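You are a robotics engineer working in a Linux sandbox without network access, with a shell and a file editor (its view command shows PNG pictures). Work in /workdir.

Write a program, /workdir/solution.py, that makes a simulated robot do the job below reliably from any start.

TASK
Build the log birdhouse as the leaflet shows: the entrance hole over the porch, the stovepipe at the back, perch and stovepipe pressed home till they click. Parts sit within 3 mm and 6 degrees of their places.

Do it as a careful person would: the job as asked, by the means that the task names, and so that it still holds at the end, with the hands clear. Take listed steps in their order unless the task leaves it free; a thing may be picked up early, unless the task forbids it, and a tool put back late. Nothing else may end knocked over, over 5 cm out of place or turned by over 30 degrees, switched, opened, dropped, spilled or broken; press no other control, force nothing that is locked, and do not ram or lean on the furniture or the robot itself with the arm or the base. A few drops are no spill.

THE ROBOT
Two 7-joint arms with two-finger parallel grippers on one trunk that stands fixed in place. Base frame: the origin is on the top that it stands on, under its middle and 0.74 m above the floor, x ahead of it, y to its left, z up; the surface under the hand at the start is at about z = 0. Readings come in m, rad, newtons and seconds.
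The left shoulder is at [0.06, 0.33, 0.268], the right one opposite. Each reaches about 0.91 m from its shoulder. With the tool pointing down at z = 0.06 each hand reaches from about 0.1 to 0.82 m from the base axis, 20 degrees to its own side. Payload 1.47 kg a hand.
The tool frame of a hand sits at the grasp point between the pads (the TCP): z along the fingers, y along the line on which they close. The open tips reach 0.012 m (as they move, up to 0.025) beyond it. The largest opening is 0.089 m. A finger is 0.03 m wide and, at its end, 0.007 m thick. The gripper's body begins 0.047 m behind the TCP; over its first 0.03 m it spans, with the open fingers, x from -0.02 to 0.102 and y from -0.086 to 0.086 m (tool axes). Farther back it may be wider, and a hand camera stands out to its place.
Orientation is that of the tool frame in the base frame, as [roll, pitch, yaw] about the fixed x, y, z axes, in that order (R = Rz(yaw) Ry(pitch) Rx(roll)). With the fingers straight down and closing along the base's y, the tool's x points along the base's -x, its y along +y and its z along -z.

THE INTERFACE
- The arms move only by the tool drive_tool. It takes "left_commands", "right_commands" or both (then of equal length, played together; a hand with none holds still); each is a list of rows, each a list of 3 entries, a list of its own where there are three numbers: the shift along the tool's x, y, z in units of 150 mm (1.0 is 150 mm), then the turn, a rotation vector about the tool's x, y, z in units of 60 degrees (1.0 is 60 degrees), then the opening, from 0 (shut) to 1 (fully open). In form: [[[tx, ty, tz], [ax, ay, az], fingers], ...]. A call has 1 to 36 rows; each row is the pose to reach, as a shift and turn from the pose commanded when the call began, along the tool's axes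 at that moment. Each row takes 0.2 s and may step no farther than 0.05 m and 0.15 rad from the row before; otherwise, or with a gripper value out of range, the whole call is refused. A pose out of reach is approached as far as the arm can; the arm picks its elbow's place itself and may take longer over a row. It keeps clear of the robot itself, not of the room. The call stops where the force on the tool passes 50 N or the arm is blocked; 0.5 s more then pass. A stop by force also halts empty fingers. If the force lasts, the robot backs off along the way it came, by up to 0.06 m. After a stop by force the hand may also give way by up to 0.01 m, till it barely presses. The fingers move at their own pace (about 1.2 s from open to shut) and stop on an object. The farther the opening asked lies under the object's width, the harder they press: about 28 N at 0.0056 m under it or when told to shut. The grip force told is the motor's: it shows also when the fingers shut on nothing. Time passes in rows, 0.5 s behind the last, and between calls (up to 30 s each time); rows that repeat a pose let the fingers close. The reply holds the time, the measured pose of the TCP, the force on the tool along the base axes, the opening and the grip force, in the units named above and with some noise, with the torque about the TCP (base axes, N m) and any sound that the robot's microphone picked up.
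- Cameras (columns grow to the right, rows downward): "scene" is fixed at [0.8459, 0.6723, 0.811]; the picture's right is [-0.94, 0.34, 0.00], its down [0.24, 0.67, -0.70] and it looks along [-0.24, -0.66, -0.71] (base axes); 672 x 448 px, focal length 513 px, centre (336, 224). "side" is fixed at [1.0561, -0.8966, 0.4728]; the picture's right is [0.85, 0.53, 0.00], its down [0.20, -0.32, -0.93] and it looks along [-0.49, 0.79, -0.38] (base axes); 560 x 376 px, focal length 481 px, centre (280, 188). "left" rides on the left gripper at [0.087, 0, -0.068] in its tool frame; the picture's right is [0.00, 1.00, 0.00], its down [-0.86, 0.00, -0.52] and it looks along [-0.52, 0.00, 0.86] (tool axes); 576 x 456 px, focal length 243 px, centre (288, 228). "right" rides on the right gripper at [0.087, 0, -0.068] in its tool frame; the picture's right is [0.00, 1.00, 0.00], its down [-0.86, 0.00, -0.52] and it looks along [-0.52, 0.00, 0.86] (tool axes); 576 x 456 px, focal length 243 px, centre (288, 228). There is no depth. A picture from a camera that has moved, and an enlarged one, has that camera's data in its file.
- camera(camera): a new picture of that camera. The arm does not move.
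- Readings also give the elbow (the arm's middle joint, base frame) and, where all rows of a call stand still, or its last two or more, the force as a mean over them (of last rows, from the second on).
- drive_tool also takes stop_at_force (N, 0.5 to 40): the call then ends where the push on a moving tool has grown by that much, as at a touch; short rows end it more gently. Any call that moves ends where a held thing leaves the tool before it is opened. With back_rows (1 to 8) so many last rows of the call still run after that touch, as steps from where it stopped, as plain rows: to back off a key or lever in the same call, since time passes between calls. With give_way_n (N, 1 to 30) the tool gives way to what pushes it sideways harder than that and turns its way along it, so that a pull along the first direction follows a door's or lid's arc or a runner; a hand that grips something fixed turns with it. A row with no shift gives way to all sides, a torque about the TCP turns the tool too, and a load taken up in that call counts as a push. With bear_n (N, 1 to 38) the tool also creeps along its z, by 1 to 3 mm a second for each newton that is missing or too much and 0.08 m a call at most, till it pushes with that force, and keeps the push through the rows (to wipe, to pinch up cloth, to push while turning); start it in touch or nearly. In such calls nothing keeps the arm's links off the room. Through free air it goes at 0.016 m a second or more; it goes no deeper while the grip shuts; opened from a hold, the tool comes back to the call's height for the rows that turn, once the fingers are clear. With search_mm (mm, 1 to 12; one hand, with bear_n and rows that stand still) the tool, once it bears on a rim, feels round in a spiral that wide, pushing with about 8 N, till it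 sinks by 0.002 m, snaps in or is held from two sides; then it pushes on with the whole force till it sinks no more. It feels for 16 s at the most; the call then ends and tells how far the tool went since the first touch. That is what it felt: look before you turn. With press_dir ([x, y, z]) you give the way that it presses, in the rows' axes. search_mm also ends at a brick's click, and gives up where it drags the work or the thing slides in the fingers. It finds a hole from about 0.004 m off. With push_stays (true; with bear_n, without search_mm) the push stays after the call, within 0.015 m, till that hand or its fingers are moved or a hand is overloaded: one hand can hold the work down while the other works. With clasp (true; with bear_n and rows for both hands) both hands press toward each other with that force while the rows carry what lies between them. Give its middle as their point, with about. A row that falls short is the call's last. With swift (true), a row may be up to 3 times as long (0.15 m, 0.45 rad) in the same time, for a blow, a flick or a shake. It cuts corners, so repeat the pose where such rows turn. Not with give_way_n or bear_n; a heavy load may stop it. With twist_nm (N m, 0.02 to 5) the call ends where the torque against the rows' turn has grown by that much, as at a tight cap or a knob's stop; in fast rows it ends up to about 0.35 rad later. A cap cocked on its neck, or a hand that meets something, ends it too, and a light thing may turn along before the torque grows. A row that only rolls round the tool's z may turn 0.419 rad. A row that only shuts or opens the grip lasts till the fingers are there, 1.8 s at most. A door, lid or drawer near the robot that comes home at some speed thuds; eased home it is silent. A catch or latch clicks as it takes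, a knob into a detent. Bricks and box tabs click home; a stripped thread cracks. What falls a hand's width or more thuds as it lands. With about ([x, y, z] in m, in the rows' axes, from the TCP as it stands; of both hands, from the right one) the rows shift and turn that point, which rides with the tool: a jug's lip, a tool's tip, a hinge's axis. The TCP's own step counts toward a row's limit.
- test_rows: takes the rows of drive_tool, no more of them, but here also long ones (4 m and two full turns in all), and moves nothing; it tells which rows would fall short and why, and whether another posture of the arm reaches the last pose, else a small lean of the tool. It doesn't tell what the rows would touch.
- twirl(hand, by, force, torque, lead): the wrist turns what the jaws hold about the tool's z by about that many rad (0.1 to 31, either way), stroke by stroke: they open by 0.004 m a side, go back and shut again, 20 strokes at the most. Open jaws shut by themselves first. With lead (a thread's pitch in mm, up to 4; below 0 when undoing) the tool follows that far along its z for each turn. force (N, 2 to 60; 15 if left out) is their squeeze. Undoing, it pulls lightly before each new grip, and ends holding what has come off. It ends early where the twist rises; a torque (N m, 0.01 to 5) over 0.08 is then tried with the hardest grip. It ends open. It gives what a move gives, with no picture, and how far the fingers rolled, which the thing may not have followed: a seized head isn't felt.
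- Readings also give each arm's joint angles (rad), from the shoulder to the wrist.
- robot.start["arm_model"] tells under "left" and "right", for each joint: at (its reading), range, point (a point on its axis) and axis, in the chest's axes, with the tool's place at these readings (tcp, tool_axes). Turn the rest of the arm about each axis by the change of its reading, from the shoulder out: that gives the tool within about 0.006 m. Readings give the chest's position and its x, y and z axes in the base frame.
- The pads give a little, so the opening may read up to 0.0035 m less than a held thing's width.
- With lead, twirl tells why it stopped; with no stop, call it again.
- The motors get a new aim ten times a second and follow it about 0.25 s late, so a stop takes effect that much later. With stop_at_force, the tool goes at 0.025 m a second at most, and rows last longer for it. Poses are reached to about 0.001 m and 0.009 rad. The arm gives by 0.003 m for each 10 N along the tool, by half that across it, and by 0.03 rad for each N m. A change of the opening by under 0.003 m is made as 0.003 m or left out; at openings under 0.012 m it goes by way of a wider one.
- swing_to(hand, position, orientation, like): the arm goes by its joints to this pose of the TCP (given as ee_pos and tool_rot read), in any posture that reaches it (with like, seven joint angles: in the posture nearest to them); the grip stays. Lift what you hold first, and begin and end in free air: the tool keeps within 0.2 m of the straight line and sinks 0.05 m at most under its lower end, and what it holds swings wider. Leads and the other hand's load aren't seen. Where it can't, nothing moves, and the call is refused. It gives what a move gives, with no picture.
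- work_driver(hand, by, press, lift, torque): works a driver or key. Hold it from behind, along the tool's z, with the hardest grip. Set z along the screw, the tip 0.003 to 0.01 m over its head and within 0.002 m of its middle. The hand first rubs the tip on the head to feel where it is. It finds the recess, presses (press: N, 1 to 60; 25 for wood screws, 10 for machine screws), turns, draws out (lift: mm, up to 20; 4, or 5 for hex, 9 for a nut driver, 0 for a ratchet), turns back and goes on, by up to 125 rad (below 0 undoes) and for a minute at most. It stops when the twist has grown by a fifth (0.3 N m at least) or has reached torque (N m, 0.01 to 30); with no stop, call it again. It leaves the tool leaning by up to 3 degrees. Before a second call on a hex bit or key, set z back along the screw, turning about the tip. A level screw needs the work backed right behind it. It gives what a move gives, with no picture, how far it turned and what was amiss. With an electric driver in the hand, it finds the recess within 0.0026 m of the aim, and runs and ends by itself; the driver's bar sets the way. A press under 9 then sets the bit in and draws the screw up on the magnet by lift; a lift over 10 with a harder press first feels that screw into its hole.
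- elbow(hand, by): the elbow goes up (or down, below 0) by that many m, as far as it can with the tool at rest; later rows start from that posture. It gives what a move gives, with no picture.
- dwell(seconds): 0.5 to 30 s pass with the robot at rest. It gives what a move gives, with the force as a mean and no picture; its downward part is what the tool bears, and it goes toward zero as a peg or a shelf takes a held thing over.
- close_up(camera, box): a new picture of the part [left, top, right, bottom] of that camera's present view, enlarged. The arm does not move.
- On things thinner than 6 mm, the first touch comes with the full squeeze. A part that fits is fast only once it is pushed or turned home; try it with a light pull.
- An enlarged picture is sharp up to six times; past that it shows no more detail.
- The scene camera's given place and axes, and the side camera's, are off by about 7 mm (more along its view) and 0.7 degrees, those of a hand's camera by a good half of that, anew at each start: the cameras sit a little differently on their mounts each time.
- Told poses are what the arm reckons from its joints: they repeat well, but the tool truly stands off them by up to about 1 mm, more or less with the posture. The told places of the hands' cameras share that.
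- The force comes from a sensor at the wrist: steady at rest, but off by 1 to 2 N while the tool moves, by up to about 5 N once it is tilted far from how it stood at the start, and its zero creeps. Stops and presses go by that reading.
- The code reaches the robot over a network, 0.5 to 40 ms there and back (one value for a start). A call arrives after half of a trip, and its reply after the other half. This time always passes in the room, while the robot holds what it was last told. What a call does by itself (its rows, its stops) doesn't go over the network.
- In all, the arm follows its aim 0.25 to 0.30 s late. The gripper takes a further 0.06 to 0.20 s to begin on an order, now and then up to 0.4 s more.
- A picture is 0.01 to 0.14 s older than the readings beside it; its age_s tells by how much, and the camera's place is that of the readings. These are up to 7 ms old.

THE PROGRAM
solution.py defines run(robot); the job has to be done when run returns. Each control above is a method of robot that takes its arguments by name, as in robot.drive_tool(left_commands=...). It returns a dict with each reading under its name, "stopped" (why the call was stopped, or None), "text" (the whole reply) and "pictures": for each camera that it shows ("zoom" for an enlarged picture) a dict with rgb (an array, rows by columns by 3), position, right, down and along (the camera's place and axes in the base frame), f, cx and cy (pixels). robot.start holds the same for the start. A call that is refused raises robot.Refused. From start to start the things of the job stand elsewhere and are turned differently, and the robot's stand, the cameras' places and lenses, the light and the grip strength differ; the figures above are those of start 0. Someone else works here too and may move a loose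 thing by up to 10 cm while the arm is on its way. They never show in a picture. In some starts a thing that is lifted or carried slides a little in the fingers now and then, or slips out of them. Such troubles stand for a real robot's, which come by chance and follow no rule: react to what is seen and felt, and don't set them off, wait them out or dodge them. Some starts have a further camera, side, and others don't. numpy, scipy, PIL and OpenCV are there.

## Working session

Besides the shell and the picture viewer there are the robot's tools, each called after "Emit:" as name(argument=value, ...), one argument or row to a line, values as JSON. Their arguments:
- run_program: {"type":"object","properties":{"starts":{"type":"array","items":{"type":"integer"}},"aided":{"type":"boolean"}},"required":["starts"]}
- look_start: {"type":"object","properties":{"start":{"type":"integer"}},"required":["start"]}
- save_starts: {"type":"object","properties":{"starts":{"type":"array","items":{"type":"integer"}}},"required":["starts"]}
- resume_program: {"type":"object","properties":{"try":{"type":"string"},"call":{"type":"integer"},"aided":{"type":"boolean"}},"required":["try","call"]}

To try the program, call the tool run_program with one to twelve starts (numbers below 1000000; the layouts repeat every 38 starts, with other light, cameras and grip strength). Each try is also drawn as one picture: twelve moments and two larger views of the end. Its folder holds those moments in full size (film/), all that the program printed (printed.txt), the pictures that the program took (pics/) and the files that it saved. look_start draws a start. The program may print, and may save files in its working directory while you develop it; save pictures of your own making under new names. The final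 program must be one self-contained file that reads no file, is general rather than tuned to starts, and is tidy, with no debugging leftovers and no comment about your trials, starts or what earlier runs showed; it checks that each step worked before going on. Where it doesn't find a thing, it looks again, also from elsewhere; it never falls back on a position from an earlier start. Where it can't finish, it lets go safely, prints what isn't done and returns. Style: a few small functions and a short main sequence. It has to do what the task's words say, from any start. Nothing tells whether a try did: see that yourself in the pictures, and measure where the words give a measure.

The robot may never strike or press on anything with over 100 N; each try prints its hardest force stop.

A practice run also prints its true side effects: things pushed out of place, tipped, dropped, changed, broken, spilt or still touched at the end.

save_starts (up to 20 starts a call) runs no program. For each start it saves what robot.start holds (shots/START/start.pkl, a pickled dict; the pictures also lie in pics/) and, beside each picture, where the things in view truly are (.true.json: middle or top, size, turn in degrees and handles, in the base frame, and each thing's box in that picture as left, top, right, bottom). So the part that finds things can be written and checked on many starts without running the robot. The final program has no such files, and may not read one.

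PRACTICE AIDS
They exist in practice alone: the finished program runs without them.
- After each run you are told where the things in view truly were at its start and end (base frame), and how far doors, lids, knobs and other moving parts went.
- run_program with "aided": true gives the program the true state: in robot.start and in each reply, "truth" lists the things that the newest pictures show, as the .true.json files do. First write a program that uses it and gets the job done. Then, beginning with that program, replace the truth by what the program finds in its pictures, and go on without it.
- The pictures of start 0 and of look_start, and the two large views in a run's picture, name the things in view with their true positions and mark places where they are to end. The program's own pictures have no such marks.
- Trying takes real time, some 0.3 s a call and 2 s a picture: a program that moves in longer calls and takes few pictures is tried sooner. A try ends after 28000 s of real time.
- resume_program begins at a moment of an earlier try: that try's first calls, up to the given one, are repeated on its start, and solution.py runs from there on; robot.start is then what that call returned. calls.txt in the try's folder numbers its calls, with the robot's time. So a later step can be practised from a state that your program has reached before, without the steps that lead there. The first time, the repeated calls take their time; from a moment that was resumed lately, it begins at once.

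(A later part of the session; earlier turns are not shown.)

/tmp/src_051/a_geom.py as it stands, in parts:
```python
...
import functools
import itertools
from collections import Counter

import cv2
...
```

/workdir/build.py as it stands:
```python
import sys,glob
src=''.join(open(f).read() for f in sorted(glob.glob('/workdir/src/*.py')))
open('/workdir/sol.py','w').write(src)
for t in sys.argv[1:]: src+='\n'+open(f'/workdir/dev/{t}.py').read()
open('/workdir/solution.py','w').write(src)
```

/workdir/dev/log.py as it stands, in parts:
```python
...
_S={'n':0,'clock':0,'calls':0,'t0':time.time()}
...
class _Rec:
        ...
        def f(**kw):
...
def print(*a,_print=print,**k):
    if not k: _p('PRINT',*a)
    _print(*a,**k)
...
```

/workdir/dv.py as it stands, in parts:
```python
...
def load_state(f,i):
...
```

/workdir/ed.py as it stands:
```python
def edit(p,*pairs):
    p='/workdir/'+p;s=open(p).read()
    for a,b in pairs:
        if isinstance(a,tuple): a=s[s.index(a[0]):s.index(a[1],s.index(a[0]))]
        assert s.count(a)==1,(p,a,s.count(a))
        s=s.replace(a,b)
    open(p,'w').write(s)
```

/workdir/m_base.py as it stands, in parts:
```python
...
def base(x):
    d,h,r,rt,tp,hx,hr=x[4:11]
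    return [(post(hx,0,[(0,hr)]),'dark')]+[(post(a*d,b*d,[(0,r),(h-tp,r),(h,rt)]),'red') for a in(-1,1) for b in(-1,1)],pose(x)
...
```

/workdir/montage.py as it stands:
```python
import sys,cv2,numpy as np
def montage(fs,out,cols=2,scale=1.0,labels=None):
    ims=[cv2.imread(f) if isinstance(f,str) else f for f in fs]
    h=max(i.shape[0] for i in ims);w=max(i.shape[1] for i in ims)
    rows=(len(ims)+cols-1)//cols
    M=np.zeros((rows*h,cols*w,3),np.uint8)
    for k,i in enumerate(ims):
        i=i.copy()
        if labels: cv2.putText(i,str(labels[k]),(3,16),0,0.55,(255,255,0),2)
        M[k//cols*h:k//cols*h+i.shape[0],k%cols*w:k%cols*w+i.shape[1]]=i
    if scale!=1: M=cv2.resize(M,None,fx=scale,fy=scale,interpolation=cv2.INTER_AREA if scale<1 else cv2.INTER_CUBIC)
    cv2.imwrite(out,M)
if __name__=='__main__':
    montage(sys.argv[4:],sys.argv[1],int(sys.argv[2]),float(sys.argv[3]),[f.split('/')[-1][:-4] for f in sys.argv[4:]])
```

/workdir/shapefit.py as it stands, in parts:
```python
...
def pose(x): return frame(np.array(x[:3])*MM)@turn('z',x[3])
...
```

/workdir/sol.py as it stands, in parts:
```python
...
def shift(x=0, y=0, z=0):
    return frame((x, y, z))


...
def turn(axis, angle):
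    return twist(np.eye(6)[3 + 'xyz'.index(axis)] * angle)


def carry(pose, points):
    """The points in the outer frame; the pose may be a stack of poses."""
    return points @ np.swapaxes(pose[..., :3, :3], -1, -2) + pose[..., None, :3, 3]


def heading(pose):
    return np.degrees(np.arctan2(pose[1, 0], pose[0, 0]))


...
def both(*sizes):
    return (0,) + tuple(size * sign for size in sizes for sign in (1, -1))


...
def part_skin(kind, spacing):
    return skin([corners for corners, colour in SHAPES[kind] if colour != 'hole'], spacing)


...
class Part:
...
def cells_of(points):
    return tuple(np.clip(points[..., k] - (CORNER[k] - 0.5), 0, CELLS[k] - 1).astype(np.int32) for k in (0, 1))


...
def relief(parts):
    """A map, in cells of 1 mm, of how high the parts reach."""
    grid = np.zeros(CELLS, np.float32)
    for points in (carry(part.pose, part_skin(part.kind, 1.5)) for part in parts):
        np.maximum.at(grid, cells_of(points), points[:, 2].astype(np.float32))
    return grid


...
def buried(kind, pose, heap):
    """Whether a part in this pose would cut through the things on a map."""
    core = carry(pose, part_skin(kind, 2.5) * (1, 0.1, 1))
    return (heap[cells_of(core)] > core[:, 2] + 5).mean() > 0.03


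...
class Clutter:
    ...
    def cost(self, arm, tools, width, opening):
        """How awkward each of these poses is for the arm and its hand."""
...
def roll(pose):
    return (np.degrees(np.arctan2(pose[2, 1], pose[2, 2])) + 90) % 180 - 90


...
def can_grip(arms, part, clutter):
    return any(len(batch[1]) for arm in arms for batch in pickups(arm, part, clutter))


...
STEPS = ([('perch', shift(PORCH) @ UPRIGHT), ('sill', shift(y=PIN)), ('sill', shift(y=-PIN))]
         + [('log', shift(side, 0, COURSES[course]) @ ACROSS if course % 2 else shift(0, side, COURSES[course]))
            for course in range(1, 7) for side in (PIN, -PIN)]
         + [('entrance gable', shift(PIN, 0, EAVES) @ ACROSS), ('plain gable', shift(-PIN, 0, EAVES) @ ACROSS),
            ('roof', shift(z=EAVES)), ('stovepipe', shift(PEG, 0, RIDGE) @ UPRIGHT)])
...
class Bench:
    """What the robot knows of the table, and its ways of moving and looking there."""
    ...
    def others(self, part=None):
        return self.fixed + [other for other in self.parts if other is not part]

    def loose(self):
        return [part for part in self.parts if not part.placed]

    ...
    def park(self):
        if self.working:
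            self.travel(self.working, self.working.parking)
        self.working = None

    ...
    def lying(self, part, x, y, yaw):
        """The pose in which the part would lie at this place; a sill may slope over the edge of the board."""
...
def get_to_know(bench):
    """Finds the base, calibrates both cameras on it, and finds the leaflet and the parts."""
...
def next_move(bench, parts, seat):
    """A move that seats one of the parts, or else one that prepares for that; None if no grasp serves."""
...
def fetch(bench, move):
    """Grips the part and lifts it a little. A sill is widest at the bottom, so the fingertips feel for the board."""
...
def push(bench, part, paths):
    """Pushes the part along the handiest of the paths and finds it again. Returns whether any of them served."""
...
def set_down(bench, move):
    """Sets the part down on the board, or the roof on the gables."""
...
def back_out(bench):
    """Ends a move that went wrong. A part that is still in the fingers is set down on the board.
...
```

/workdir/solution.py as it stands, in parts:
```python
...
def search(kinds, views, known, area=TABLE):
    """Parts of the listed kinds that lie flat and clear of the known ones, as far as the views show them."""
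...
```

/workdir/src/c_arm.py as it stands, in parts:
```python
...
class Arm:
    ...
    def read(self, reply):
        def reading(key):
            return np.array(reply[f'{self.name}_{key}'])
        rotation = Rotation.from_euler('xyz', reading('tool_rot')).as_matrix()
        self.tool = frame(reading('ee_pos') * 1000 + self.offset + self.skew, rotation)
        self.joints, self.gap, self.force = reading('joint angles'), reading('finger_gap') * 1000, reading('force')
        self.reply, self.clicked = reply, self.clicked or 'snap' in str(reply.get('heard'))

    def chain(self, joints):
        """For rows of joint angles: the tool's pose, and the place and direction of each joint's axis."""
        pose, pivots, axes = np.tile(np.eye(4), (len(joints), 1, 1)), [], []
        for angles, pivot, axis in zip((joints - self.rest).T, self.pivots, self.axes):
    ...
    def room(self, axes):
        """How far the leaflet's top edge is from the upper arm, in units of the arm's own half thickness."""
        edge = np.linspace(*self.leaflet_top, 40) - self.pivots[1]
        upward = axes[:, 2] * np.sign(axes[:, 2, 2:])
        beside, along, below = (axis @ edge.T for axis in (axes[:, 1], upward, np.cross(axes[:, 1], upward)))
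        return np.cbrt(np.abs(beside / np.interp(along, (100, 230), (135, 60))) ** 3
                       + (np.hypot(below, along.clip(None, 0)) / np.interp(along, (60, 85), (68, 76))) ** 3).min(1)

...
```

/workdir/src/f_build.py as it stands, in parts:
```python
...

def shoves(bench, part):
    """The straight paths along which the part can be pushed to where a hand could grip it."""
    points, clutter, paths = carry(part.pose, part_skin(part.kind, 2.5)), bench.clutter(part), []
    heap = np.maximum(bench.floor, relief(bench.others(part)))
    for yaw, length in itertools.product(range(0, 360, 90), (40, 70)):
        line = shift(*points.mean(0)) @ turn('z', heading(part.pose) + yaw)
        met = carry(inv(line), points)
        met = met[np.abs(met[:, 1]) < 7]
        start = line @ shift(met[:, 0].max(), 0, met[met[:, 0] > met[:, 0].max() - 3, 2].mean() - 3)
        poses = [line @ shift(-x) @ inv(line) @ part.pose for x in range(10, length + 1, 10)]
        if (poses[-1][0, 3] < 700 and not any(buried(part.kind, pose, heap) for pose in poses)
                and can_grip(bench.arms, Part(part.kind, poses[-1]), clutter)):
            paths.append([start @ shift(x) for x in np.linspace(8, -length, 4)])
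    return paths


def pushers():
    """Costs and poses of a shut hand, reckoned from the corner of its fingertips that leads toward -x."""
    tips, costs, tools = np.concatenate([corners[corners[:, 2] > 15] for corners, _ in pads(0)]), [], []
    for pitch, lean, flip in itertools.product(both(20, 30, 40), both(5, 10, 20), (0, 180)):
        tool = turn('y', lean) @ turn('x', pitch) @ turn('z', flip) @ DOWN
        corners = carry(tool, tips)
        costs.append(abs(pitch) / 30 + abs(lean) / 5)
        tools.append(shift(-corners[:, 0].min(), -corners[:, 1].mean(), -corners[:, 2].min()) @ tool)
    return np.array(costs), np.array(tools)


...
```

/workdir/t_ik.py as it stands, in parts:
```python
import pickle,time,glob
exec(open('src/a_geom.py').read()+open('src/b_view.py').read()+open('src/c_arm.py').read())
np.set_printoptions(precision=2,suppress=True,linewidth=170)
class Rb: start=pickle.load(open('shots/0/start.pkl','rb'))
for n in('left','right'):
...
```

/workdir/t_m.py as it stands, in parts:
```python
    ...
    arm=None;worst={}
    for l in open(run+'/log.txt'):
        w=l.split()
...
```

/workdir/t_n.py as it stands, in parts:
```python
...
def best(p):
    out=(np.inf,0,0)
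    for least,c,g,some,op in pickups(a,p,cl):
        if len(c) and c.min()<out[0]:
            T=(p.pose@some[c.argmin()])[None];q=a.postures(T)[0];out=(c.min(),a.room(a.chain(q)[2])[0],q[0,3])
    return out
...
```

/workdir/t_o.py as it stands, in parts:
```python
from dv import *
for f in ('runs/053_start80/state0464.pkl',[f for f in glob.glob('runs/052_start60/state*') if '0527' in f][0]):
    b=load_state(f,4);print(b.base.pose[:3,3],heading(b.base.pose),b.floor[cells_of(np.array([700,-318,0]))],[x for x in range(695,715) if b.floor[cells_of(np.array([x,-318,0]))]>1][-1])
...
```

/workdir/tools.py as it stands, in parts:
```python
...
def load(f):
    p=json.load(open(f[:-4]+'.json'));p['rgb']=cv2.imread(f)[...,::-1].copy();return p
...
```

```bash
cd /workdir && python3 - <<'E'
from ed import edit
edit('src/f_build.py',
(("def shoves(bench, part):","def pushers():"),'''def shoves(bench, part):
    """The straight paths along which the part can be pushed, on what it lies on, to where a hand could grip it."""
    points, clutter, paths = carry(part.pose, part_skin(part.kind, 2.5)), bench.clutter(part), []
    heap = np.maximum(bench.floor, relief(bench.others(part)))
    for yaw, length in itertools.product(range(0, 360, 90), (10, 16, 40, 70)):
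        line = shift(*points.mean(0)) @ turn('z', heading(part.pose) + yaw)
        met = carry(inv(line), points)
        met = met[np.abs(met[:, 1]) < 7]
        start = line @ shift(met[:, 0].max(), 0, met[met[:, 0] > met[:, 0].max() - 3, 2].mean() - 3)
        start[2, 3] = max(start[2, 3], bench.floor[cells_of((start @ shift(15))[:3, 3])] + 2.5)
        poses = np.array([line @ shift(-x) @ inv(line) @ part.pose for x in np.linspace(0, length, 8)])
        if (poses[-1, 0, 3] < 738 and np.ptp(bench.floor[cells_of(poses[:, :3, 3])]) < 1
                and not any(buried(part.kind, pose, heap) for pose in poses[1:])
                and can_grip(bench.arms, Part(part.kind, poses[-1]), clutter)):
            paths.append([start @ shift(x) for x in np.linspace(8, -length, 4)])
    return paths


'''),
("both(5, 10, 20), (0, 180)):\n        tool = turn('y', lean)","both(5, 10, 20, 30), (0, 180)):\n        tool = turn('y', lean)"))
E
sed -n '/^def shoves/,/^def gripping/p' src/f_build.py | head -30; python3 build.py log; cat > t_n2.py <<'E'
from dv import *
b=load_state('runs/053_start80/state0464.pkl',4)
p=[p for p in b.loose() if p.kind=='log'][0];cl=b.clutter(p);own,tools=pushers()
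for y in (-500,-460,-400,-320,-220):
    row=[]
    for x in (716,721,726):
        p.pose=b.lying(p,x,y,90);t=time.time();P=shoves(b,p);best=(np.inf,)
        for path in P:
            c=own+np.max([cl.cost(b.arms[1],pose@tools,0,1) for pose in path],0)
            if c.min()<best[0]: best=(round(c.min(),1),(path[-1]-path[0])[:2,3].round())
        row.append((len(P),best,round(time.time()-t,1)))
    print(y,*row,flush=True)
E
python3 t_n2.py; cat dev/x9.py dev/resume.py
```

```text
def shoves(bench, part):
    """The straight paths along which the part can be pushed, on what it lies on, to where a hand could grip it."""
    points, clutter, paths = carry(part.pose, part_skin(part.kind, 2.5)), bench.clutter(part), []
    heap = np.maximum(bench.floor, relief(bench.others(part)))
    for yaw, length in itertools.product(range(0, 360, 90), (10, 16, 40, 70)):
        line = shift(*points.mean(0)) @ turn('z', heading(part.pose) + yaw)
        met = carry(inv(line), points)
        met = met[np.abs(met[:, 1]) < 7]
        start = line @ shift(met[:, 0].max(), 0, met[met[:, 0] > met[:, 0].max() - 3, 2].mean() - 3)
        start[2, 3] = max(start[2, 3], bench.floor[cells_of((start @ shift(15))[:3, 3])] + 2.5)
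        poses = np.array([line @ shift(-x) @ inv(line) @ part.pose for x in np.linspace(0, length, 8)])
        if (poses[-1, 0, 3] < 738 and np.ptp(bench.floor[cells_of(poses[:, :3, 3])]) < 1
                and not any(buried(part.kind, pose, heap) for pose in poses[1:])
                and can_grip(bench.arms, Part(part.kind, poses[-1]), clutter)):
            paths.append([start @ shift(x) for x in np.linspace(8, -length, 4)])
    return paths


def pushers():
    """Costs and poses of a shut hand, reckoned from the corner of its fingertips that leads toward -x."""
    tips, costs, tools = np.concatenate([corners[corners[:, 2] > 15] for corners, _ in pads(0)]), [], []
    for pitch, lean, flip in itertools.product(both(20, 30, 40), both(5, 10, 20, 30), (0, 180)):
        tool = turn('y', lean) @ turn('x', pitch) @ turn('z', flip) @ DOWN
        corners = carry(tool, tips)
        costs.append(abs(pitch) / 30 + abs(lean) / 5)
        tools.append(shift(-corners[:, 0].min(), -corners[:, 1].mean(), -corners[:, 2].min()) @ tool)
    return np.array(costs), np.array(tools)


def push(bench, part, paths):
-500 (1, (inf,), 11.6) (3, (inf,), 11.6) (2, (inf,), 12.0)
-460 (1, (np.float64(15.9), array([24.,  0.])), 11.3) (2, (np.float64(15.6), array([18.,  0.])), 11.9) (1, (np.float64(17.2), array([18.,  0.])), 12.7)
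-400 (1, (np.float64(9.6), array([24.,  0.])), 12.1) (2, (np.float64(8.6), array([18.,  0.])), 12.7) (1, (np.float64(9.1), array([18.,  0.])), 13.3)
-320 (1, (np.float64(5.8), array([24.,  0.])), 13.0) (2, (np.float64(5.8), array([18.,  0.])), 13.9) (1, (np.float64(5.9), array([18.,  0.])), 13.9)
-220 (1, (np.float64(4.8), array([24.,  0.])), 12.6) (2, (np.float64(4.3), array([18.,  0.])), 13.2) (1, (np.float64(5.8), array([18.,  0.])), 13.7)
def run(robot):
    R=_Rec(robot);b=resumed(R,'runs/043_start49/state0498.pkl',49);_S['bench']=b;_S['views']=[];b.searched=True
    try: install(b,*STEPS[-3])
    except Trouble as e: print(e)
    print('leant',_S.get('leant',0))
import pickle
np.set_printoptions(precision=1,suppress=True,linewidth=170)
def resumed(robot,f,i):
    s=pickle.load(open('/workdir/'+f,'rb'));now=robot.start
    class Rb:
        start=pickle.load(open(f'/workdir/shots/{i%38}/start.pkl','rb'));Refused=robot.Refused
    b=Bench(Rb);b.fixed=[Part(k,p) for k,p in s['fixed']];b.base=b.fixed[0];b.floor=ground(b.base)
    for k,p,pl in s['parts']:
        q=Part(k,p);q.placed=pl;b.parts.append(q)
    for a in b.arms:
        a.robot=robot
        a.leaflet_top=carry(b.fixed[1].pose,b.fixed[1].shape[0][0][2:4]);a.lens,a.offset,a.board_colour=s['arms'][a.name][:3]
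        a.read(now);a.aim=a.tool;a.opening=a.gap
    b.working=next((a for a in b.arms if a.name==s['working']),None)
    return b
def shot(robot,point,name,half=110,cam='scene'):
    p=robot.camera(camera=cam)['pictures'][cam] if cam not in shot.c else shot.c[cam];shot.c[cam]=p
    d=np.array(point)/1000-p['position'];z=d@p['along'];u,v=p['cx']+p['f']*(d@p['right'])/z,p['cy']+p['f']*(d@p['down'])/z;h=half/1000/z*p['f']
    q=robot.close_up(camera=cam,box=[int(u-h*1.5),int(v-h),int(u+h*1.5),int(v+h)])['pictures']['zoom']
    cv2.imwrite(name+'.jpg',np.ascontiguousarray(q['rgb'][...,::-1]))
shot.c={}
```

```bash
cd /workdir && cat > dev/x10.py <<'E'
def run(robot):
    R=_Rec(robot);b=Bench(R);get_to_know(b);_S['bench']=b
    for a in b.arms: a.leaflet_top=np.array([[113.7,-220.92,262.33],[171.07,195.15,262.2]])
    def pick(kind,key): return max((p for p in b.loose() if p.kind==kind),key=key)
    try:
        p=pick('log',lambda p:p.pose[0,3]);print('log',p.pose[:3,3],can_grip(b.arms,p,b.clutter(p)))
        print(push(b,p,shoves(b,p)))
        p=pick('log',lambda p:p.pose[0,3]);print('log',p.pose[:3,3],roll(p.pose),can_grip(b.arms,p,b.clutter(p)))
        m=next_move(b,[p],b.base.pose@STEPS[3][1]);fetch(b,m);set_down(b,m)
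    except Trouble as e: print(e);back_out(b)
    for kind in ('stovepipe','perch','gable','sill'):
        try:
            p=pick(kind,lambda p:p.pose[1,3]);P=shoves(b,p);print(kind,p.pose[:3,3],len(P))
            print(push(b,p,P[-2:]));p=pick(kind,lambda p:p.pose[1,3]);print('  now',p.pose[:3,3],round(roll(p.pose)))
        except Trouble as e: print(e)
    b.park();print('leant',_S.get('leant',0))
E
python3 build.py log x10
```

```text
(no output)
```

Emit:
run_program(
  starts=[60,79],
)

```text
start 60: the program ran to its end; ended at 374 s after 209 calls; force stops 0; side effects: none; picture: runs/054_start60/film.png
truly, at the start (base frame, m): split sill log middle [0.697, 0.065, 0.014], turned 96.0 degrees; split sill log middle [0.634, -0.05, 0.014], turned 90.0 degrees; notched log middle [0.662, -0.248, 0.02], turned 87.0 degrees; notched log middle [0.723, -0.318, 0.011], turned 91.0 degrees; notched log middle [0.616, -0.25, 0.02], turned 90.0 degrees; notched log middle [0.616, -0.42, 0.02], turned 90.0 degrees; notched log middle [0.562, -0.25, 0.02], turned 90.0 degrees; notched log middle [0.562, -0.42, 0.02], turned 90.0 degrees; notched log middle [0.508, -0.25, 0.02], turned 90.0 degrees; notched log middle [0.508, -0.42, 0.02], turned 90.0 degrees; notched log middle [0.454, -0.25, 0.02], turned 90.0 degrees; notched log middle [0.454, -0.42, 0.02], turned 90.0 degrees; notched log middle [0.366, -0.251, 0.02], turned 115.0 degrees; notched log middle [0.4, -0.42, 0.02], turned 90.0 degrees; entrance gable middle [0.454, 0.083, 0.049], turned 179.0 degrees; plain gable middle [0.465, 0.145, 0.049], turned -180.0 degrees
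truly, at the end (base frame, m): split sill log middle [0.682, 0.064, 0.014], turned 99.0 degrees; split sill log middle [0.634, -0.05, 0.014], turned 90.0 degrees; notched log middle [0.662, -0.248, 0.02], turned 87.0 degrees; notched log middle [0.513, -0.05, 0.032], turned 89.0 degrees; notched log middle [0.616, -0.25, 0.02], turned 90.0 degrees; notched log middle [0.616, -0.42, 0.02], turned 90.0 degrees; notched log middle [0.562, -0.25, 0.02], turned 90.0 degrees; notched log middle [0.562, -0.42, 0.02], turned 90.0 degrees; notched log middle [0.508, -0.25, 0.02], turned 90.0 degrees; notched log middle [0.508, -0.42, 0.02], turned 90.0 degrees; notched log middle [0.454, -0.25, 0.02], turned 90.0 degrees; notched log middle [0.454, -0.42, 0.02], turned 90.0 degrees; notched log middle [0.366, -0.251, 0.02], turned 115.0 degrees; notched log middle [0.4, -0.42, 0.02], turned 90.0 degrees; entrance gable middle [0.454, 0.083, 0.049], turned 179.0 degrees; plain gable middle [0.468, 0.221, 0.029], turned -174.0 degrees
log [ 722.1 -318.    10.6] False
True
log [ 731.1 -318.1   10.7] 0.0002755049016514022 True
stovepipe [607.7 348.2  15.3] 14
True
  now [604.3 306.7  15.4] 0
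perch [573.7  57.7  15.7] 12
True
  now [562.5  53.   15.8] 0
gable [464.3 143.5  19.2] 15
True
  now [470.4 193.7  19.7] 71
sill [697.7  64.3   6.1] 11
True
  now [681.3  62.4   8.9] 0
leant 4

start 79: the program ran to its end; ended at 314 s after 170 calls; force stops 0; side effects: none; picture: runs/054_start79/film.png
truly, at the start (base frame, m): split sill log middle [0.686, 0.05, 0.014], turned 90.0 degrees; split sill log middle [0.634, 0.05, 0.014], turned 90.0 degrees; notched log middle [0.67, -0.15, 0.02], turned 90.0 degrees; notched log middle [0.725, -0.337, 0.011], turned 92.0 degrees; notched log middle [0.616, -0.15, 0.02], turned 90.0 degrees; notched log middle [0.616, -0.32, 0.02], turned 90.0 degrees; notched log middle [0.562, -0.15, 0.02], turned 90.0 degrees; notched log middle [0.523, -0.424, 0.011], turned 0.0 degrees; notched log middle [0.508, -0.15, 0.02], turned 90.0 degrees; notched log middle [0.508, -0.32, 0.02], turned 90.0 degrees; notched log middle [0.454, -0.15, 0.02], turned 90.0 degrees; notched log middle [0.454, -0.32, 0.02], turned 90.0 degrees; notched log middle [0.4, -0.15, 0.02], turned 90.0 degrees; notched log middle [0.4, -0.32, 0.02], turned 90.0 degrees; entrance gable middle [0.465, 0.185, 0.049], turned -180.0 degrees; plain gable middle [0.481, 0.311, 0.049], turned 11.0 degrees
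truly, at the end (base frame, m): split sill log middle [0.686, 0.05, 0.014], turned 90.0 degrees; split sill log middle [0.634, 0.121, 0.014], turned 90.0 degrees; notched log middle [0.67, -0.15, 0.02], turned 90.0 degrees; notched log middle [0.725, -0.337, 0.011], turned 92.0 degrees; notched log middle [0.616, -0.15, 0.02], turned 90.0 degrees; notched log middle [0.616, -0.32, 0.02], turned 90.0 degrees; notched log middle [0.562, -0.15, 0.02], turned 90.0 degrees; notched log middle [0.523, -0.424, 0.011], turned 0.0 degrees; notched log middle [0.508, -0.15, 0.02], turned 90.0 degrees; notched log middle [0.508, -0.32, 0.02], turned 90.0 degrees; notched log middle [0.454, -0.15, 0.02], turned 90.0 degrees; notched log middle [0.454, -0.32, 0.02], turned 90.0 degrees; notched log middle [0.4, -0.15, 0.02], turned 90.0 degrees; notched log middle [0.4, -0.32, 0.02], turned 90.0 degrees; entrance gable middle [0.465, 0.185, 0.049], turned 180.0 degrees; plain gable middle [0.474, 0.35, 0.049], turned 11.0 degrees
log [ 724.1 -336.7   10.7] False
the log is not where it was
stovepipe [658.5 405.9  15.5] 15
True
  now [657.1 370.8  15.4] 0
perch [572.7 225.5  15.7] 13
True
  now [519.7 269.4  15.9] 0
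gable [481.1 311.   19.6] 16
True
  now [474.  350.6  19.7] 0
sill [633.3  50.9   9. ] 11
True
  now [634.2 121.2   8.9] 0
leant 5
```

```bash
cd /workdir && for s in 60 79; do grep "leant\|PUSH\|pushed\|room\|refine" runs/054_start$s/log.txt | cut -c1-150 | grep -B2 -A1 "leant on" | head -24; done; python3 - <<'E'
from dv import *
import re
for run,st in (('runs/054_start60','runs/052_start60'),('runs/054_start79','runs/053_start79')):
    b=load_state(sorted(glob.glob(st+'/state*'))[0],0);print(b.arms[0].leaflet_top.round())
    for l in open(run+'/log.txt'):
        if 'leant on' in l:
            a=b.arms['right' in l];q=np.array(eval(l[l.index('['):]));print(l[:75],'true room %.2f'%a.room(a.chain(q[None])[2])[0],a.chain(q[None])[0][0,:3,3].round())
E
```

```text
 187  306s  pushed gable [464.5 144.1  19.4] head 0 roll -0 2 True
 187  306s PUSH sill [697.7  64.3   6.1] head 95 roll -5 2 None
 188  332s    !! the left upper arm leant on something, up to 4 N [0.271, 1.044, -0.361, 0.915, 1.049, 1.405, -0.065]
 190  334s    !! the left upper arm leant on something, up to 26 N [0.262, 1.131, -0.325, 0.925, 1.063, 1.325, -0.134]
 190  334s    room 1.08 [0.262, 1.131, -0.325, 0.925, 1.063, 1.325, -0.134]
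 191  334s  refine sill sup 0.87 [-0.4 -0.9  2.8  4.8 -0.8  0.7] z 8.9 roll 0
 192  337s    !! the left upper arm leant on something, up to 48 N [0.29, 1.189, -0.302, 0.902, 1.068, 1.267, -0.124]
 192  337s    room 1.02 [0.29, 1.189, -0.302, 0.902, 1.068, 1.267, -0.124]
 193  338s    !! the left upper arm leant on something, up to 47 N [0.307, 1.147, -0.3, 0.983, 1.075, 1.243, -0.152]
 193  338s    room 1.05 [0.307, 1.147, -0.3, 0.983, 1.075, 1.243, -0.152]
  72  126s  pushed log [ 724.2 -338.1   10.9] head 91 roll 42 4 the log is not where it was
  72  126s PUSH stovepipe [658.5 405.9  15.5] head 168 roll 0 2 None
  87  153s    !! the left upper arm leant on something, up to 8 N [0.171, 0.81, -0.616, 1.004, 0.443, 1.55, 0.091]
  98  166s  pushed stovepipe [658.5 405.9  15.5] head 168 roll 0 2 True
--
 143  244s  pushed gable [480.4 310.9  19.7] head 12 roll -0 2 True
 143  244s PUSH sill [633.3  50.9   9. ] head 90 roll 0 2 None
 147  265s    !! the left upper arm leant on something, up to 14 N [0.571, 0.93, 0.007, 1.089, -0.007, 1.126, -0.988]
 149  267s    !! the left upper arm leant on something, up to 35 N [0.569, 0.983, 0.01, 1.105, -0.01, 1.054, -0.984]
 150  270s    !! the left upper arm leant on something, up to 35 N [0.536, 0.918, 0.01, 1.225, -0.012, 0.997, -1.018]
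 151  275s    !! the left upper arm leant on something, up to 13 N [0.51, 0.878, 0.01, 1.3, -0.012, 0.963, -1.044]
 167  298s  pushed sill [633.3  50.9   9. ] head 90 roll 0 2 True
[[ 143. -213.  262.]
 [ 125.  207.  262.]]
 188  332s    !! the left upper arm leant on something, up to 4 N [0.271, 1 true room 0.92 [736. 109. 125.]
 190  334s    !! the left upper arm leant on something, up to 26 N [0.262,  true room 0.87 [737. 108.  62.]
 192  337s    !! the left upper arm leant on something, up to 48 N [0.29, 1 true room 0.83 [734.  83.  31.]
 193  338s    !! the left upper arm leant on something, up to 47 N [0.307,  true room 0.84 [726.  82.  29.]
[[ 192. -183.  262.]
 [ 117.  230.  262.]]
  87  153s    !! the left upper arm leant on something, up to 8 N [0.171, 0 true room 0.93 [690. 420. 211.]
 147  265s    !! the left upper arm leant on something, up to 14 N [0.571,  true room 0.91 [634. -42.  75.]
 149  267s    !! the left upper arm leant on something, up to 35 N [0.569,  true room 0.85 [635. -42.  38.]
 150  270s    !! the left upper arm leant on something, up to 35 N [0.536,  true room 0.92 [635. -16.  37.]
 151  275s    !! the left upper arm leant on something, up to 13 N [0.51, 0 true room 0.97 [635.   4.  36.]
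```

```bash
cd /workdir && python3 - <<'E'
import pickle
s=pickle.load(open('shots/0/start.pkl','rb'));print([k for k in s]);print(repr(s.get('text'))[:200])
from ed import edit
edit('src/a_geom.py',("import itertools\n","import itertools\nimport re\n"))
edit('src/c_arm.py',
("""self.clicked or 'snap' in str(reply.get('heard'))
""","""self.clicked or 'snap' in str(reply.get('heard'))
        for force in re.findall(r'leant on something, up to (\\d+) N', reply['text']):
            print(f'The {self.name} arm touched something with {force} N and will keep farther from the leaflet.')
            self.leaflet_top = self.leaflet_top + (0, 0, int(force) / 10)
"""))
E
python3 build.py; awk 'length>120' solution.py; wc -l solution.py; python3 -m pyflakes solution.py 2>&1 | head; python3 - <<'E'
import re,ast
src=open('/workdir/solution.py').read();t=ast.parse(src)
names=[n.name for n in ast.walk(t) if isinstance(n,(ast.FunctionDef,ast.ClassDef))]+[x.id for n in t.body if isinstance(n,ast.Assign) for tg in n.targets for x in ast.walk(tg) if isinstance(x,ast.Name)]
print('used once:',[n for n in names if len(re.findall(r'\b'+n+r'\b',src))<2])
print('long:',[(n.name,n.end_lineno-n.lineno+1) for n in ast.walk(t) if isinstance(n,ast.FunctionDef) and n.end_lineno-n.lineno>24])
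print([l for l in src.split('\n') if re.search(r'open\(|pickle|truth|imwrite|trial[s]? (showed|run)|start [0-9]',l)])
E
grep -n "#" solution.py | cut -c1-150
```

```text
['stopped', 'text', 'clock', 'left_ee_pos', 'left_tool_rot', 'left_force', 'left_ft_torque', 'left_finger_gap', 'left_grasp_force', 'left_joint angles', 'left_elbow', 'right_ee_pos', 'right_tool_rot', 'right_force', 'right_ft_torque', 'right_finger_gap', 'right_grasp_force', 'right_joint angles', 'right_elbow', 'chest position', 'chest axes', 'pictures', 'arm_model']
'clock: 0.0\nleft_ee_pos: [0.4446, 0.1277, 0.2576]\nleft_tool_rot: [3.141, 0.0, 3.14]\nleft_force: [0.0, 0.0, 0.0]\nleft_ft_torque: [0.0, 0.0, 0.0]\nleft_finger_gap: 0.0887\nleft_grasp_force: 0.1\nlef
1790 solution.py
python3.13: No module named pyflakes
used once: ['run']
long: [('outline', 30), ('settle', 27), ('rummage', 28), ('refine', 26)]
[]
23:# ---------------------------------------------------------------- poses
80:# ---------------------------------------------------------------- shapes
81:# A shape is a list of convex solids, each given by its corners and its colour.
164:# The other ways in which a part may lie, reckoned from how it stands.
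204:# ---------------------------------------------------------------- maps of heights
239:# ---------------------------------------------------------------- fitting shapes to pictures
327:# How a colour stands out from what lies behind it, as weights on the logarithms of red, green and blue.
430:# ---------------------------------------------------------------- searching pictures for parts
460:# Patches on and beside each part, mirrored in y: material, height over the table, weight, range of x, range of y.
536:# How far each part may be from its first guess, along and about its own axes, and the ways that it may lie.
636:# ---------------------------------------------------------------- the arms
839:# ---------------------------------------------------------------- planning grasps
1037:# ---------------------------------------------------------------- the workbench
1041:# The height of each part's origin over what it lies on, and its pitch there.
1088:    # Moving.
1111:    # Looking.
1300:# ---------------------------------------------------------------- choosing the next move
1394:# ---------------------------------------------------------------- handling parts
1598:# Where to feel for a hole or a pin: mostly along the camera's line of sight, in which it measures worst.
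1685:# ---------------------------------------------------------------- the job
```

Emit:
run_program(
  starts=[26,27,28,29,30,31],
)

```text
start 26: the program ran to its end; ended at 860 s after 608 calls; force stops 0; side effects: none; picture: runs/055_start26/film.png
truly, at the start (base frame, m): split sill log middle [0.686, -0.05, 0.014], turned 90.0 degrees; split sill log middle [0.634, -0.05, 0.014], turned 90.0 degrees; notched log middle [0.67, -0.25, 0.02], turned 90.0 degrees; notched log middle [0.67, -0.42, 0.02], turned 90.0 degrees; notched log middle [0.616, -0.25, 0.02], turned 90.0 degrees; notched log middle [0.616, -0.42, 0.02], turned 90.0 degrees; notched log middle [0.562, -0.25, 0.02], turned 90.0 degrees; notched log middle [0.562, -0.42, 0.02], turned 90.0 degrees; notched log middle [0.508, -0.25, 0.02], turned 90.0 degrees; notched log middle [0.508, -0.42, 0.02], turned 90.0 degrees; notched log middle [0.454, -0.25, 0.02], turned 90.0 degrees; notched log middle [0.454, -0.42, 0.02], turned 90.0 degrees; notched log middle [0.328, -0.217, 0.011], turned 90.0 degrees; notched log middle [0.368, -0.428, 0.02], turned -91.0 degrees; entrance gable middle [0.45, 0.114, 0.049], turned -165.0 degrees; plain gable middle [0.627, 0.299, 0.049], turned -155.0 degrees
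truly, at the end (base frame, m): split sill log middle [0.466, -0.098, 0.026], turned 0.0 degrees; split sill log middle [0.465, -0.002, 0.026], turned 0.0 degrees; notched log middle [0.418, -0.05, 0.054], turned -90.0 degrees; notched log middle [0.465, -0.099, 0.086], turned -180.0 degrees; notched log middle [0.513, -0.05, 0.054], turned -90.0 degrees; notched log middle [0.466, -0.002, 0.086], turned 180.0 degrees; notched log middle [0.466, -0.098, 0.043], turned 0.0 degrees; notched log middle [0.513, -0.05, 0.075], turned -90.0 degrees; notched log middle [0.514, -0.05, 0.032], turned -90.0 degrees; notched log middle [0.466, -0.098, 0.065], turned 180.0 degrees; notched log middle [0.466, -0.001, 0.043], turned 0.0 degrees; notched log middle [0.465, -0.001, 0.065], turned 180.0 degrees; notched log middle [0.418, -0.05, 0.032], turned 90.0 degrees; notched log middle [0.418, -0.05, 0.075], turned 90.0 degrees; entrance gable middle [0.513, -0.05, 0.126], turned 90.0 degrees; plain gable middle [0.417, -0.05, 0.126], turned 90.0 degrees

start 27: the program ran to its end; ended at 912 s after 652 calls; force stops 0; side effects: none; picture: runs/055_start27/film.png
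truly, at the start (base frame, m): split sill log middle [0.7, -0.027, 0.014], turned 76.0 degrees; split sill log middle [0.634, -0.05, 0.014], turned 90.0 degrees; notched log middle [0.698, -0.196, 0.02], turned 102.0 degrees; notched log middle [0.712, -0.416, 0.018], turned 67.0 degrees; notched log middle [0.616, -0.25, 0.02], turned 90.0 degrees; notched log middle [0.616, -0.42, 0.02], turned 90.0 degrees; notched log middle [0.562, -0.25, 0.02], turned 90.0 degrees; notched log middle [0.562, -0.42, 0.02], turned 90.0 degrees; notched log middle [0.508, -0.25, 0.02], turned 90.0 degrees; notched log middle [0.508, -0.42, 0.02], turned 90.0 degrees; notched log middle [0.454, -0.25, 0.02], turned 90.0 degrees; notched log middle [0.454, -0.42, 0.02], turned 90.0 degrees; notched log middle [0.319, -0.233, 0.011], turned -89.0 degrees; notched log middle [0.41, -0.473, 0.02], turned 91.0 degrees; entrance gable middle [0.629, 0.251, 0.049], turned -57.0 degrees; plain gable middle [0.465, 0.145, 0.049], turned 180.0 degrees
truly, at the end (base frame, m): split sill log middle [0.466, -0.099, 0.026], turned 180.0 degrees; split sill log middle [0.464, -0.003, 0.026], turned 0.0 degrees; notched log middle [0.417, -0.051, 0.054], turned -90.0 degrees; notched log middle [0.466, -0.098, 0.086], turned -180.0 degrees; notched log middle [0.514, -0.05, 0.054], turned -90.0 degrees; notched log middle [0.417, -0.051, 0.075], turned -90.0 degrees; notched log middle [0.464, -0.002, 0.043], turned 0.0 degrees; notched log middle [0.513, -0.05, 0.075], turned -90.0 degrees; notched log middle [0.512, -0.05, 0.032], turned -90.0 degrees; notched log middle [0.465, -0.098, 0.065], turned -180.0 degrees; notched log middle [0.417, -0.051, 0.032], turned 90.0 degrees; notched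 log middle [0.464, -0.002, 0.065], turned -180.0 degrees; notched log middle [0.465, -0.099, 0.043], turned -180.0 degrees; notched log middle [0.464, -0.002, 0.086], turned 180.0 degrees; entrance gable middle [0.513, -0.05, 0.126], turned -90.0 degrees; plain gable middle [0.417, -0.05, 0.126], turned 90.0 degrees

start 28: the program ran to its end; ended at 1342 s after 882 calls; force stops 0; side effects: none; picture: runs/055_start28/film.png
truly, at the start (base frame, m): split sill log middle [0.685, 0.026, 0.014], turned -102.0 degrees; split sill log middle [0.634, -0.05, 0.014], turned 90.0 degrees; notched log middle [0.693, -0.212, 0.02], turned 118.0 degrees; notched log middle [0.66, -0.439, 0.02], turned -90.0 degrees; notched log middle [0.616, -0.25, 0.02], turned 90.0 degrees; notched log middle [0.616, -0.42, 0.02], turned 90.0 degrees; notched log middle [0.562, -0.25, 0.02], turned 90.0 degrees; notched log middle [0.562, -0.42, 0.02], turned 90.0 degrees; notched log middle [0.508, -0.25, 0.02], turned 90.0 degrees; notched log middle [0.508, -0.42, 0.02], turned 90.0 degrees; notched log middle [0.454, -0.25, 0.02], turned 90.0 degrees; notched log middle [0.454, -0.42, 0.02], turned 90.0 degrees; notched log middle [0.385, -0.262, 0.02], turned 61.0 degrees; notched log middle [0.367, -0.431, 0.02], turned 120.0 degrees; entrance gable middle [0.465, 0.085, 0.049], turned -180.0 degrees; plain gable middle [0.465, 0.145, 0.049], turned -180.0 degrees
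truly, at the end (base frame, m): split sill log middle [0.685, 0.026, 0.014], turned -102.0 degrees; split sill log middle [0.635, 0.041, 0.014], turned 90.0 degrees; notched log middle [0.61, 0.239, 0.02], turned -120.0 degrees; notched log middle [0.66, -0.439, 0.02], turned -90.0 degrees; notched log middle [0.413, -0.361, 0.02], turned 90.0 degrees; notched log middle [0.616, -0.42, 0.02], turned 90.0 degrees; notched log middle [0.562, -0.25, 0.02], turned 90.0 degrees; notched log middle [0.562, -0.42, 0.02], turned 90.0 degrees; notched log middle [0.508, -0.25, 0.02], turned 90.0 degrees; notched log middle [0.508, -0.42, 0.02], turned 90.0 degrees; notched log middle [0.454, -0.25, 0.02], turned 90.0 degrees; notched log middle [0.454, -0.42, 0.02], turned 90.0 degrees; notched log middle [0.385, -0.262, 0.02], turned 61.0 degrees; notched log middle [0.367, -0.431, 0.02], turned 120.0 degrees; entrance gable middle [0.465, 0.085, 0.049], turned 180.0 degrees; plain gable middle [0.465, 0.145, 0.049], turned 180.0 degrees
perch: the perch is not in its place
perch: the perch is not where it was
perch: the perch was not found
perch: the perch was not found
perch: the sill is not where it was
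perch: the perch was not found
perch: the perch was not found
perch: the perch was not found
perch: the perch was not found
Stopped: the perch could not be put in. Not put in: perch, sill, sill, log, log, log, log, log, log, log, log, log, log, log, log, entrance gable, plain gable, roof, stovepipe.

start 29: the program ran to its end; ended at 885 s after 608 calls; force stops 0; side effects: none; picture: runs/055_start29/film.png
truly, at the start (base frame, m): split sill log middle [0.686, 0.05, 0.014], turned 90.0 degrees; split sill log middle [0.634, 0.05, 0.014], turned 90.0 degrees; notched log middle [0.67, -0.15, 0.02], turned 90.0 degrees; notched log middle [0.683, -0.304, 0.02], turned -117.0 degrees; notched log middle [0.616, -0.15, 0.02], turned 90.0 degrees; notched log middle [0.616, -0.32, 0.02], turned 90.0 degrees; notched log middle [0.562, -0.15, 0.02], turned 90.0 degrees; notched log middle [0.562, -0.32, 0.02], turned 90.0 degrees; notched log middle [0.508, -0.15, 0.02], turned 90.0 degrees; notched log middle [0.508, -0.32, 0.02], turned 90.0 degrees; notched log middle [0.449, -0.166, 0.02], turned -77.0 degrees; notched log middle [0.454, -0.32, 0.02], turned 90.0 degrees; notched log middle [0.4, -0.15, 0.02], turned 90.0 degrees; notched log middle [0.39, -0.343, 0.02], turned 74.0 degrees; entrance gable middle [0.572, 0.186, 0.049], turned 168.0 degrees; plain gable middle [0.459, 0.264, 0.049], turned 177.0 degrees
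truly, at the end (base frame, m): split sill log middle [0.465, 0.002, 0.026], turned 180.0 degrees; split sill log middle [0.465, 0.098, 0.026], turned 0.0 degrees; notched log middle [0.418, 0.05, 0.054], turned 90.0 degrees; notched log middle [0.466, 0.001, 0.086], turned -180.0 degrees; notched log middle [0.514, 0.05, 0.054], turned -90.0 degrees; notched log middle [0.465, 0.098, 0.086], turned -180.0 degrees; notched log middle [0.466, 0.002, 0.043], turned 0.0 degrees; notched log middle [0.513, 0.05, 0.075], turned -90.0 degrees; notched log middle [0.513, 0.051, 0.032], turned -90.0 degrees; notched log middle [0.466, 0.002, 0.065], turned -180.0 degrees; notched log middle [0.465, 0.097, 0.043], turned -180.0 degrees; notched log middle [0.466, 0.099, 0.065], turned -180.0 degrees; notched log middle [0.418, 0.049, 0.032], turned 90.0 degrees; notched log middle [0.417, 0.049, 0.075], turned 90.0 degrees; entrance gable middle [0.514, 0.05, 0.126], turned 90.0 degrees; plain gable middle [0.417, 0.05, 0.126], turned 90.0 degrees

start 30: the program ran to its end; ended at 898 s after 659 calls; force stops 0; side effects: none; picture: runs/055_start30/film.png
truly, at the start (base frame, m): split sill log middle [0.686, 0.05, 0.014], turned 90.0 degrees; split sill log middle [0.634, 0.05, 0.014], turned 90.0 degrees; notched log middle [0.67, -0.15, 0.02], turned 90.0 degrees; notched log middle [0.679, -0.324, 0.02], turned 100.0 degrees; notched log middle [0.616, -0.15, 0.02], turned 90.0 degrees; notched log middle [0.616, -0.32, 0.02], turned 90.0 degrees; notched log middle [0.562, -0.15, 0.02], turned 90.0 degrees; notched log middle [0.562, -0.32, 0.02], turned 90.0 degrees; notched log middle [0.508, -0.15, 0.02], turned 90.0 degrees;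 notched log middle [0.508, -0.32, 0.02], turned 90.0 degrees; notched log middle [0.454, -0.15, 0.02], turned 90.0 degrees; notched log middle [0.454, -0.32, 0.02], turned 90.0 degrees; notched log middle [0.4, -0.15, 0.02], turned 90.0 degrees; notched log middle [0.4, -0.32, 0.02], turned 90.0 degrees; entrance gable middle [0.465, 0.185, 0.049], turned 180.0 degrees; plain gable middle [0.465, 0.245, 0.049], turned 180.0 degrees
truly, at the end (base frame, m): split sill log middle [0.464, 0.099, 0.026], turned -180.0 degrees; split sill log middle [0.465, 0.002, 0.026], turned 0.0 degrees; notched log middle [0.417, 0.05, 0.054], turned 90.0 degrees; notched log middle [0.465, 0.002, 0.086], turned -180.0 degrees; notched log middle [0.513, 0.05, 0.054], turned 90.0 degrees; notched log middle [0.465, 0.098, 0.086], turned 180.0 degrees; notched log middle [0.466, 0.002, 0.043], turned 0.0 degrees; notched log middle [0.513, 0.05, 0.075], turned -90.0 degrees; notched log middle [0.512, 0.05, 0.032], turned -90.0 degrees; notched log middle [0.464, 0.003, 0.065], turned -180.0 degrees; notched log middle [0.465, 0.098, 0.043], turned -180.0 degrees; notched log middle [0.465, 0.099, 0.065], turned -180.0 degrees; notched log middle [0.417, 0.05, 0.032], turned 90.0 degrees; notched log middle [0.417, 0.049, 0.075], turned 90.0 degrees; entrance gable middle [0.513, 0.05, 0.126], turned 90.0 degrees; plain gable middle [0.416, 0.051, 0.126], turned 90.0 degrees
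sill: the part slipped out of the fingers
log: the right arm was stopped (stopped (right hand): the held thing left the tool; the commanded pose is now the measured one)
log: the log is not where it was

start 31: the program ran to its end; ended at 925 s after 657 calls; force stops 0; side effects: none; picture: runs/055_start31/film.png
truly, at the start (base frame, m): split sill log middle [0.686, -0.05, 0.014], turned 90.0 degrees; split sill log middle [0.634, -0.05, 0.014], turned 90.0 degrees; notched log middle [0.67, -0.25, 0.02], turned 90.0 degrees; notched log middle [0.67, -0.42, 0.02], turned 90.0 degrees; notched log middle [0.616, -0.25, 0.02], turned 90.0 degrees; notched log middle [0.616, -0.42, 0.02], turned 90.0 degrees; notched log middle [0.562, -0.25, 0.02], turned 90.0 degrees; notched log middle [0.562, -0.42, 0.02], turned 90.0 degrees; notched log middle [0.508, -0.25, 0.02], turned 90.0 degrees; notched log middle [0.508, -0.42, 0.02], turned 90.0 degrees; notched log middle [0.454, -0.267, 0.02], turned 90.0 degrees; notched log middle [0.454, -0.42, 0.02], turned 90.0 degrees; notched log middle [0.392, -0.288, 0.02], turned -95.0 degrees; notched log middle [0.382, -0.478, 0.02], turned -118.0 degrees; entrance gable middle [0.465, 0.085, 0.049], turned -180.0 degrees; plain gable middle [0.447, 0.166, 0.049], turned -15.0 degrees
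truly, at the end (base frame, m): split sill log middle [0.464, -0.001, 0.026], turned 180.0 degrees; split sill log middle [0.465, -0.098, 0.026], turned -180.0 degrees; notched log middle [0.417, -0.049, 0.054], turned -90.0 degrees; notched log middle [0.464, -0.002, 0.086], turned -179.0 degrees; notched log middle [0.513, -0.05, 0.054], turned -90.0 degrees; notched log middle [0.417, -0.05, 0.075], turned 91.0 degrees; notched log middle [0.465, -0.001, 0.043], turned 0.0 degrees; notched log middle [0.513, -0.05, 0.075], turned -90.0 degrees; notched log middle [0.513, -0.05, 0.032], turned -90.0 degrees; notched log middle [0.465, -0.097, 0.065], turned -180.0 degrees; notched log middle [0.417, -0.049, 0.032], turned 91.0 degrees; notched log middle [0.465, -0.002, 0.065], turned -180.0 degrees; notched log middle [0.466, -0.098, 0.043], turned -180.0 degrees; notched log middle [0.465, -0.097, 0.086], turned 1.0 degrees; entrance gable middle [0.513, -0.049, 0.126], turned 90.0 degrees; plain gable middle [0.418, -0.05, 0.126], turned -90.0 degrees
log: the log is not where it was
```

```bash
cd /workdir; sed -n '66,125p' runs/055_start28/calls.txt | awk '{printf "%s:%s:%s  ", $1,$2,$4} END {print ""}'; cat > pv.py <<'E'
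import glob,cv2,numpy as np,sys
run=sys.argv[1];lo=int(sys.argv[2]);n=int(sys.argv[3]) if len(sys.argv)>3 else 9
cs=[int(l.split()[0]) for l in open(run+'/calls.txt') if l.split()[-1] in('camera','close_up')]
fs=sorted((f for f in glob.glob(run+'/pics/*.png') if not f.split('/')[-1].startswith('000')),key=lambda f:int(f.split('/')[-1].split('_')[0]))
ims=[]
for c in [c for c in cs if c>=lo][:n]:
    k=len(fs)-len(cs)+cs.index(c);im=cv2.resize(cv2.imread(fs[k]),(576,456))
    cv2.putText(im,str(c)+' '+fs[k].split('_')[-1][0],(8,28),0,.9,(255,0,255),2);ims.append(im)
while len(ims)%3: ims.append(ims[0]*0)
cv2.imwrite('/workdir/v/a.png',np.vstack([np.hstack(ims[i:i+3]) for i in range(0,len(ims),3)]))
E
python3 pv.py runs/055_start28 69 9
```

```text
66:93.5:swing_to  67:94.4:drive_tool  68:94.4:camera  69:125.8:swing_to  70:126.8:drive_tool  71:129.3:swing_to  72:130.9:swing_to  73:133.7:drive_tool  74:133.7:camera  75:135.2:drive_tool  76:135.2:camera  77:137.3:drive_tool  78:138.9:drive_tool  79:140.2:drive_tool  80:142.0:drive_tool  81:142.0:camera  82:143.5:drive_tool  83:147.6:swing_to  84:148.6:drive_tool  85:148.6:camera  86:150.4:drive_tool  87:150.4:camera  88:151.8:drive_tool  89:152.8:drive_tool  90:155.3:drive_tool  91:156.4:drive_tool  92:156.4:camera  93:157.9:drive_tool  94:158.8:drive_tool  95:161.5:drive_tool  96:162.6:drive_tool  97:162.6:camera  98:164.0:drive_tool  99:165.0:drive_tool  100:168.2:drive_tool  101:169.3:drive_tool  102:170.5:drive_tool  103:171.6:drive_tool  104:173.8:swing_to  105:175.9:swing_to  106:177.5:drive_tool  107:178.6:drive_tool  108:182.6:drive_tool  109:183.8:drive_tool  110:186.3:swing_to  111:188.0:swing_to  112:189.8:drive_tool  113:192.2:swing_to  114:193.7:swing_to  115:195.4:drive_tool  116:195.4:camera  117:197.4:swing_to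  118:198.4:drive_tool  119:198.4:camera  120:200.9:swing_to  121:201.8:drive_tool  122:201.8:camera  123:206.6:swing_to  124:207.6:drive_tool  125:207.6:camera  
```

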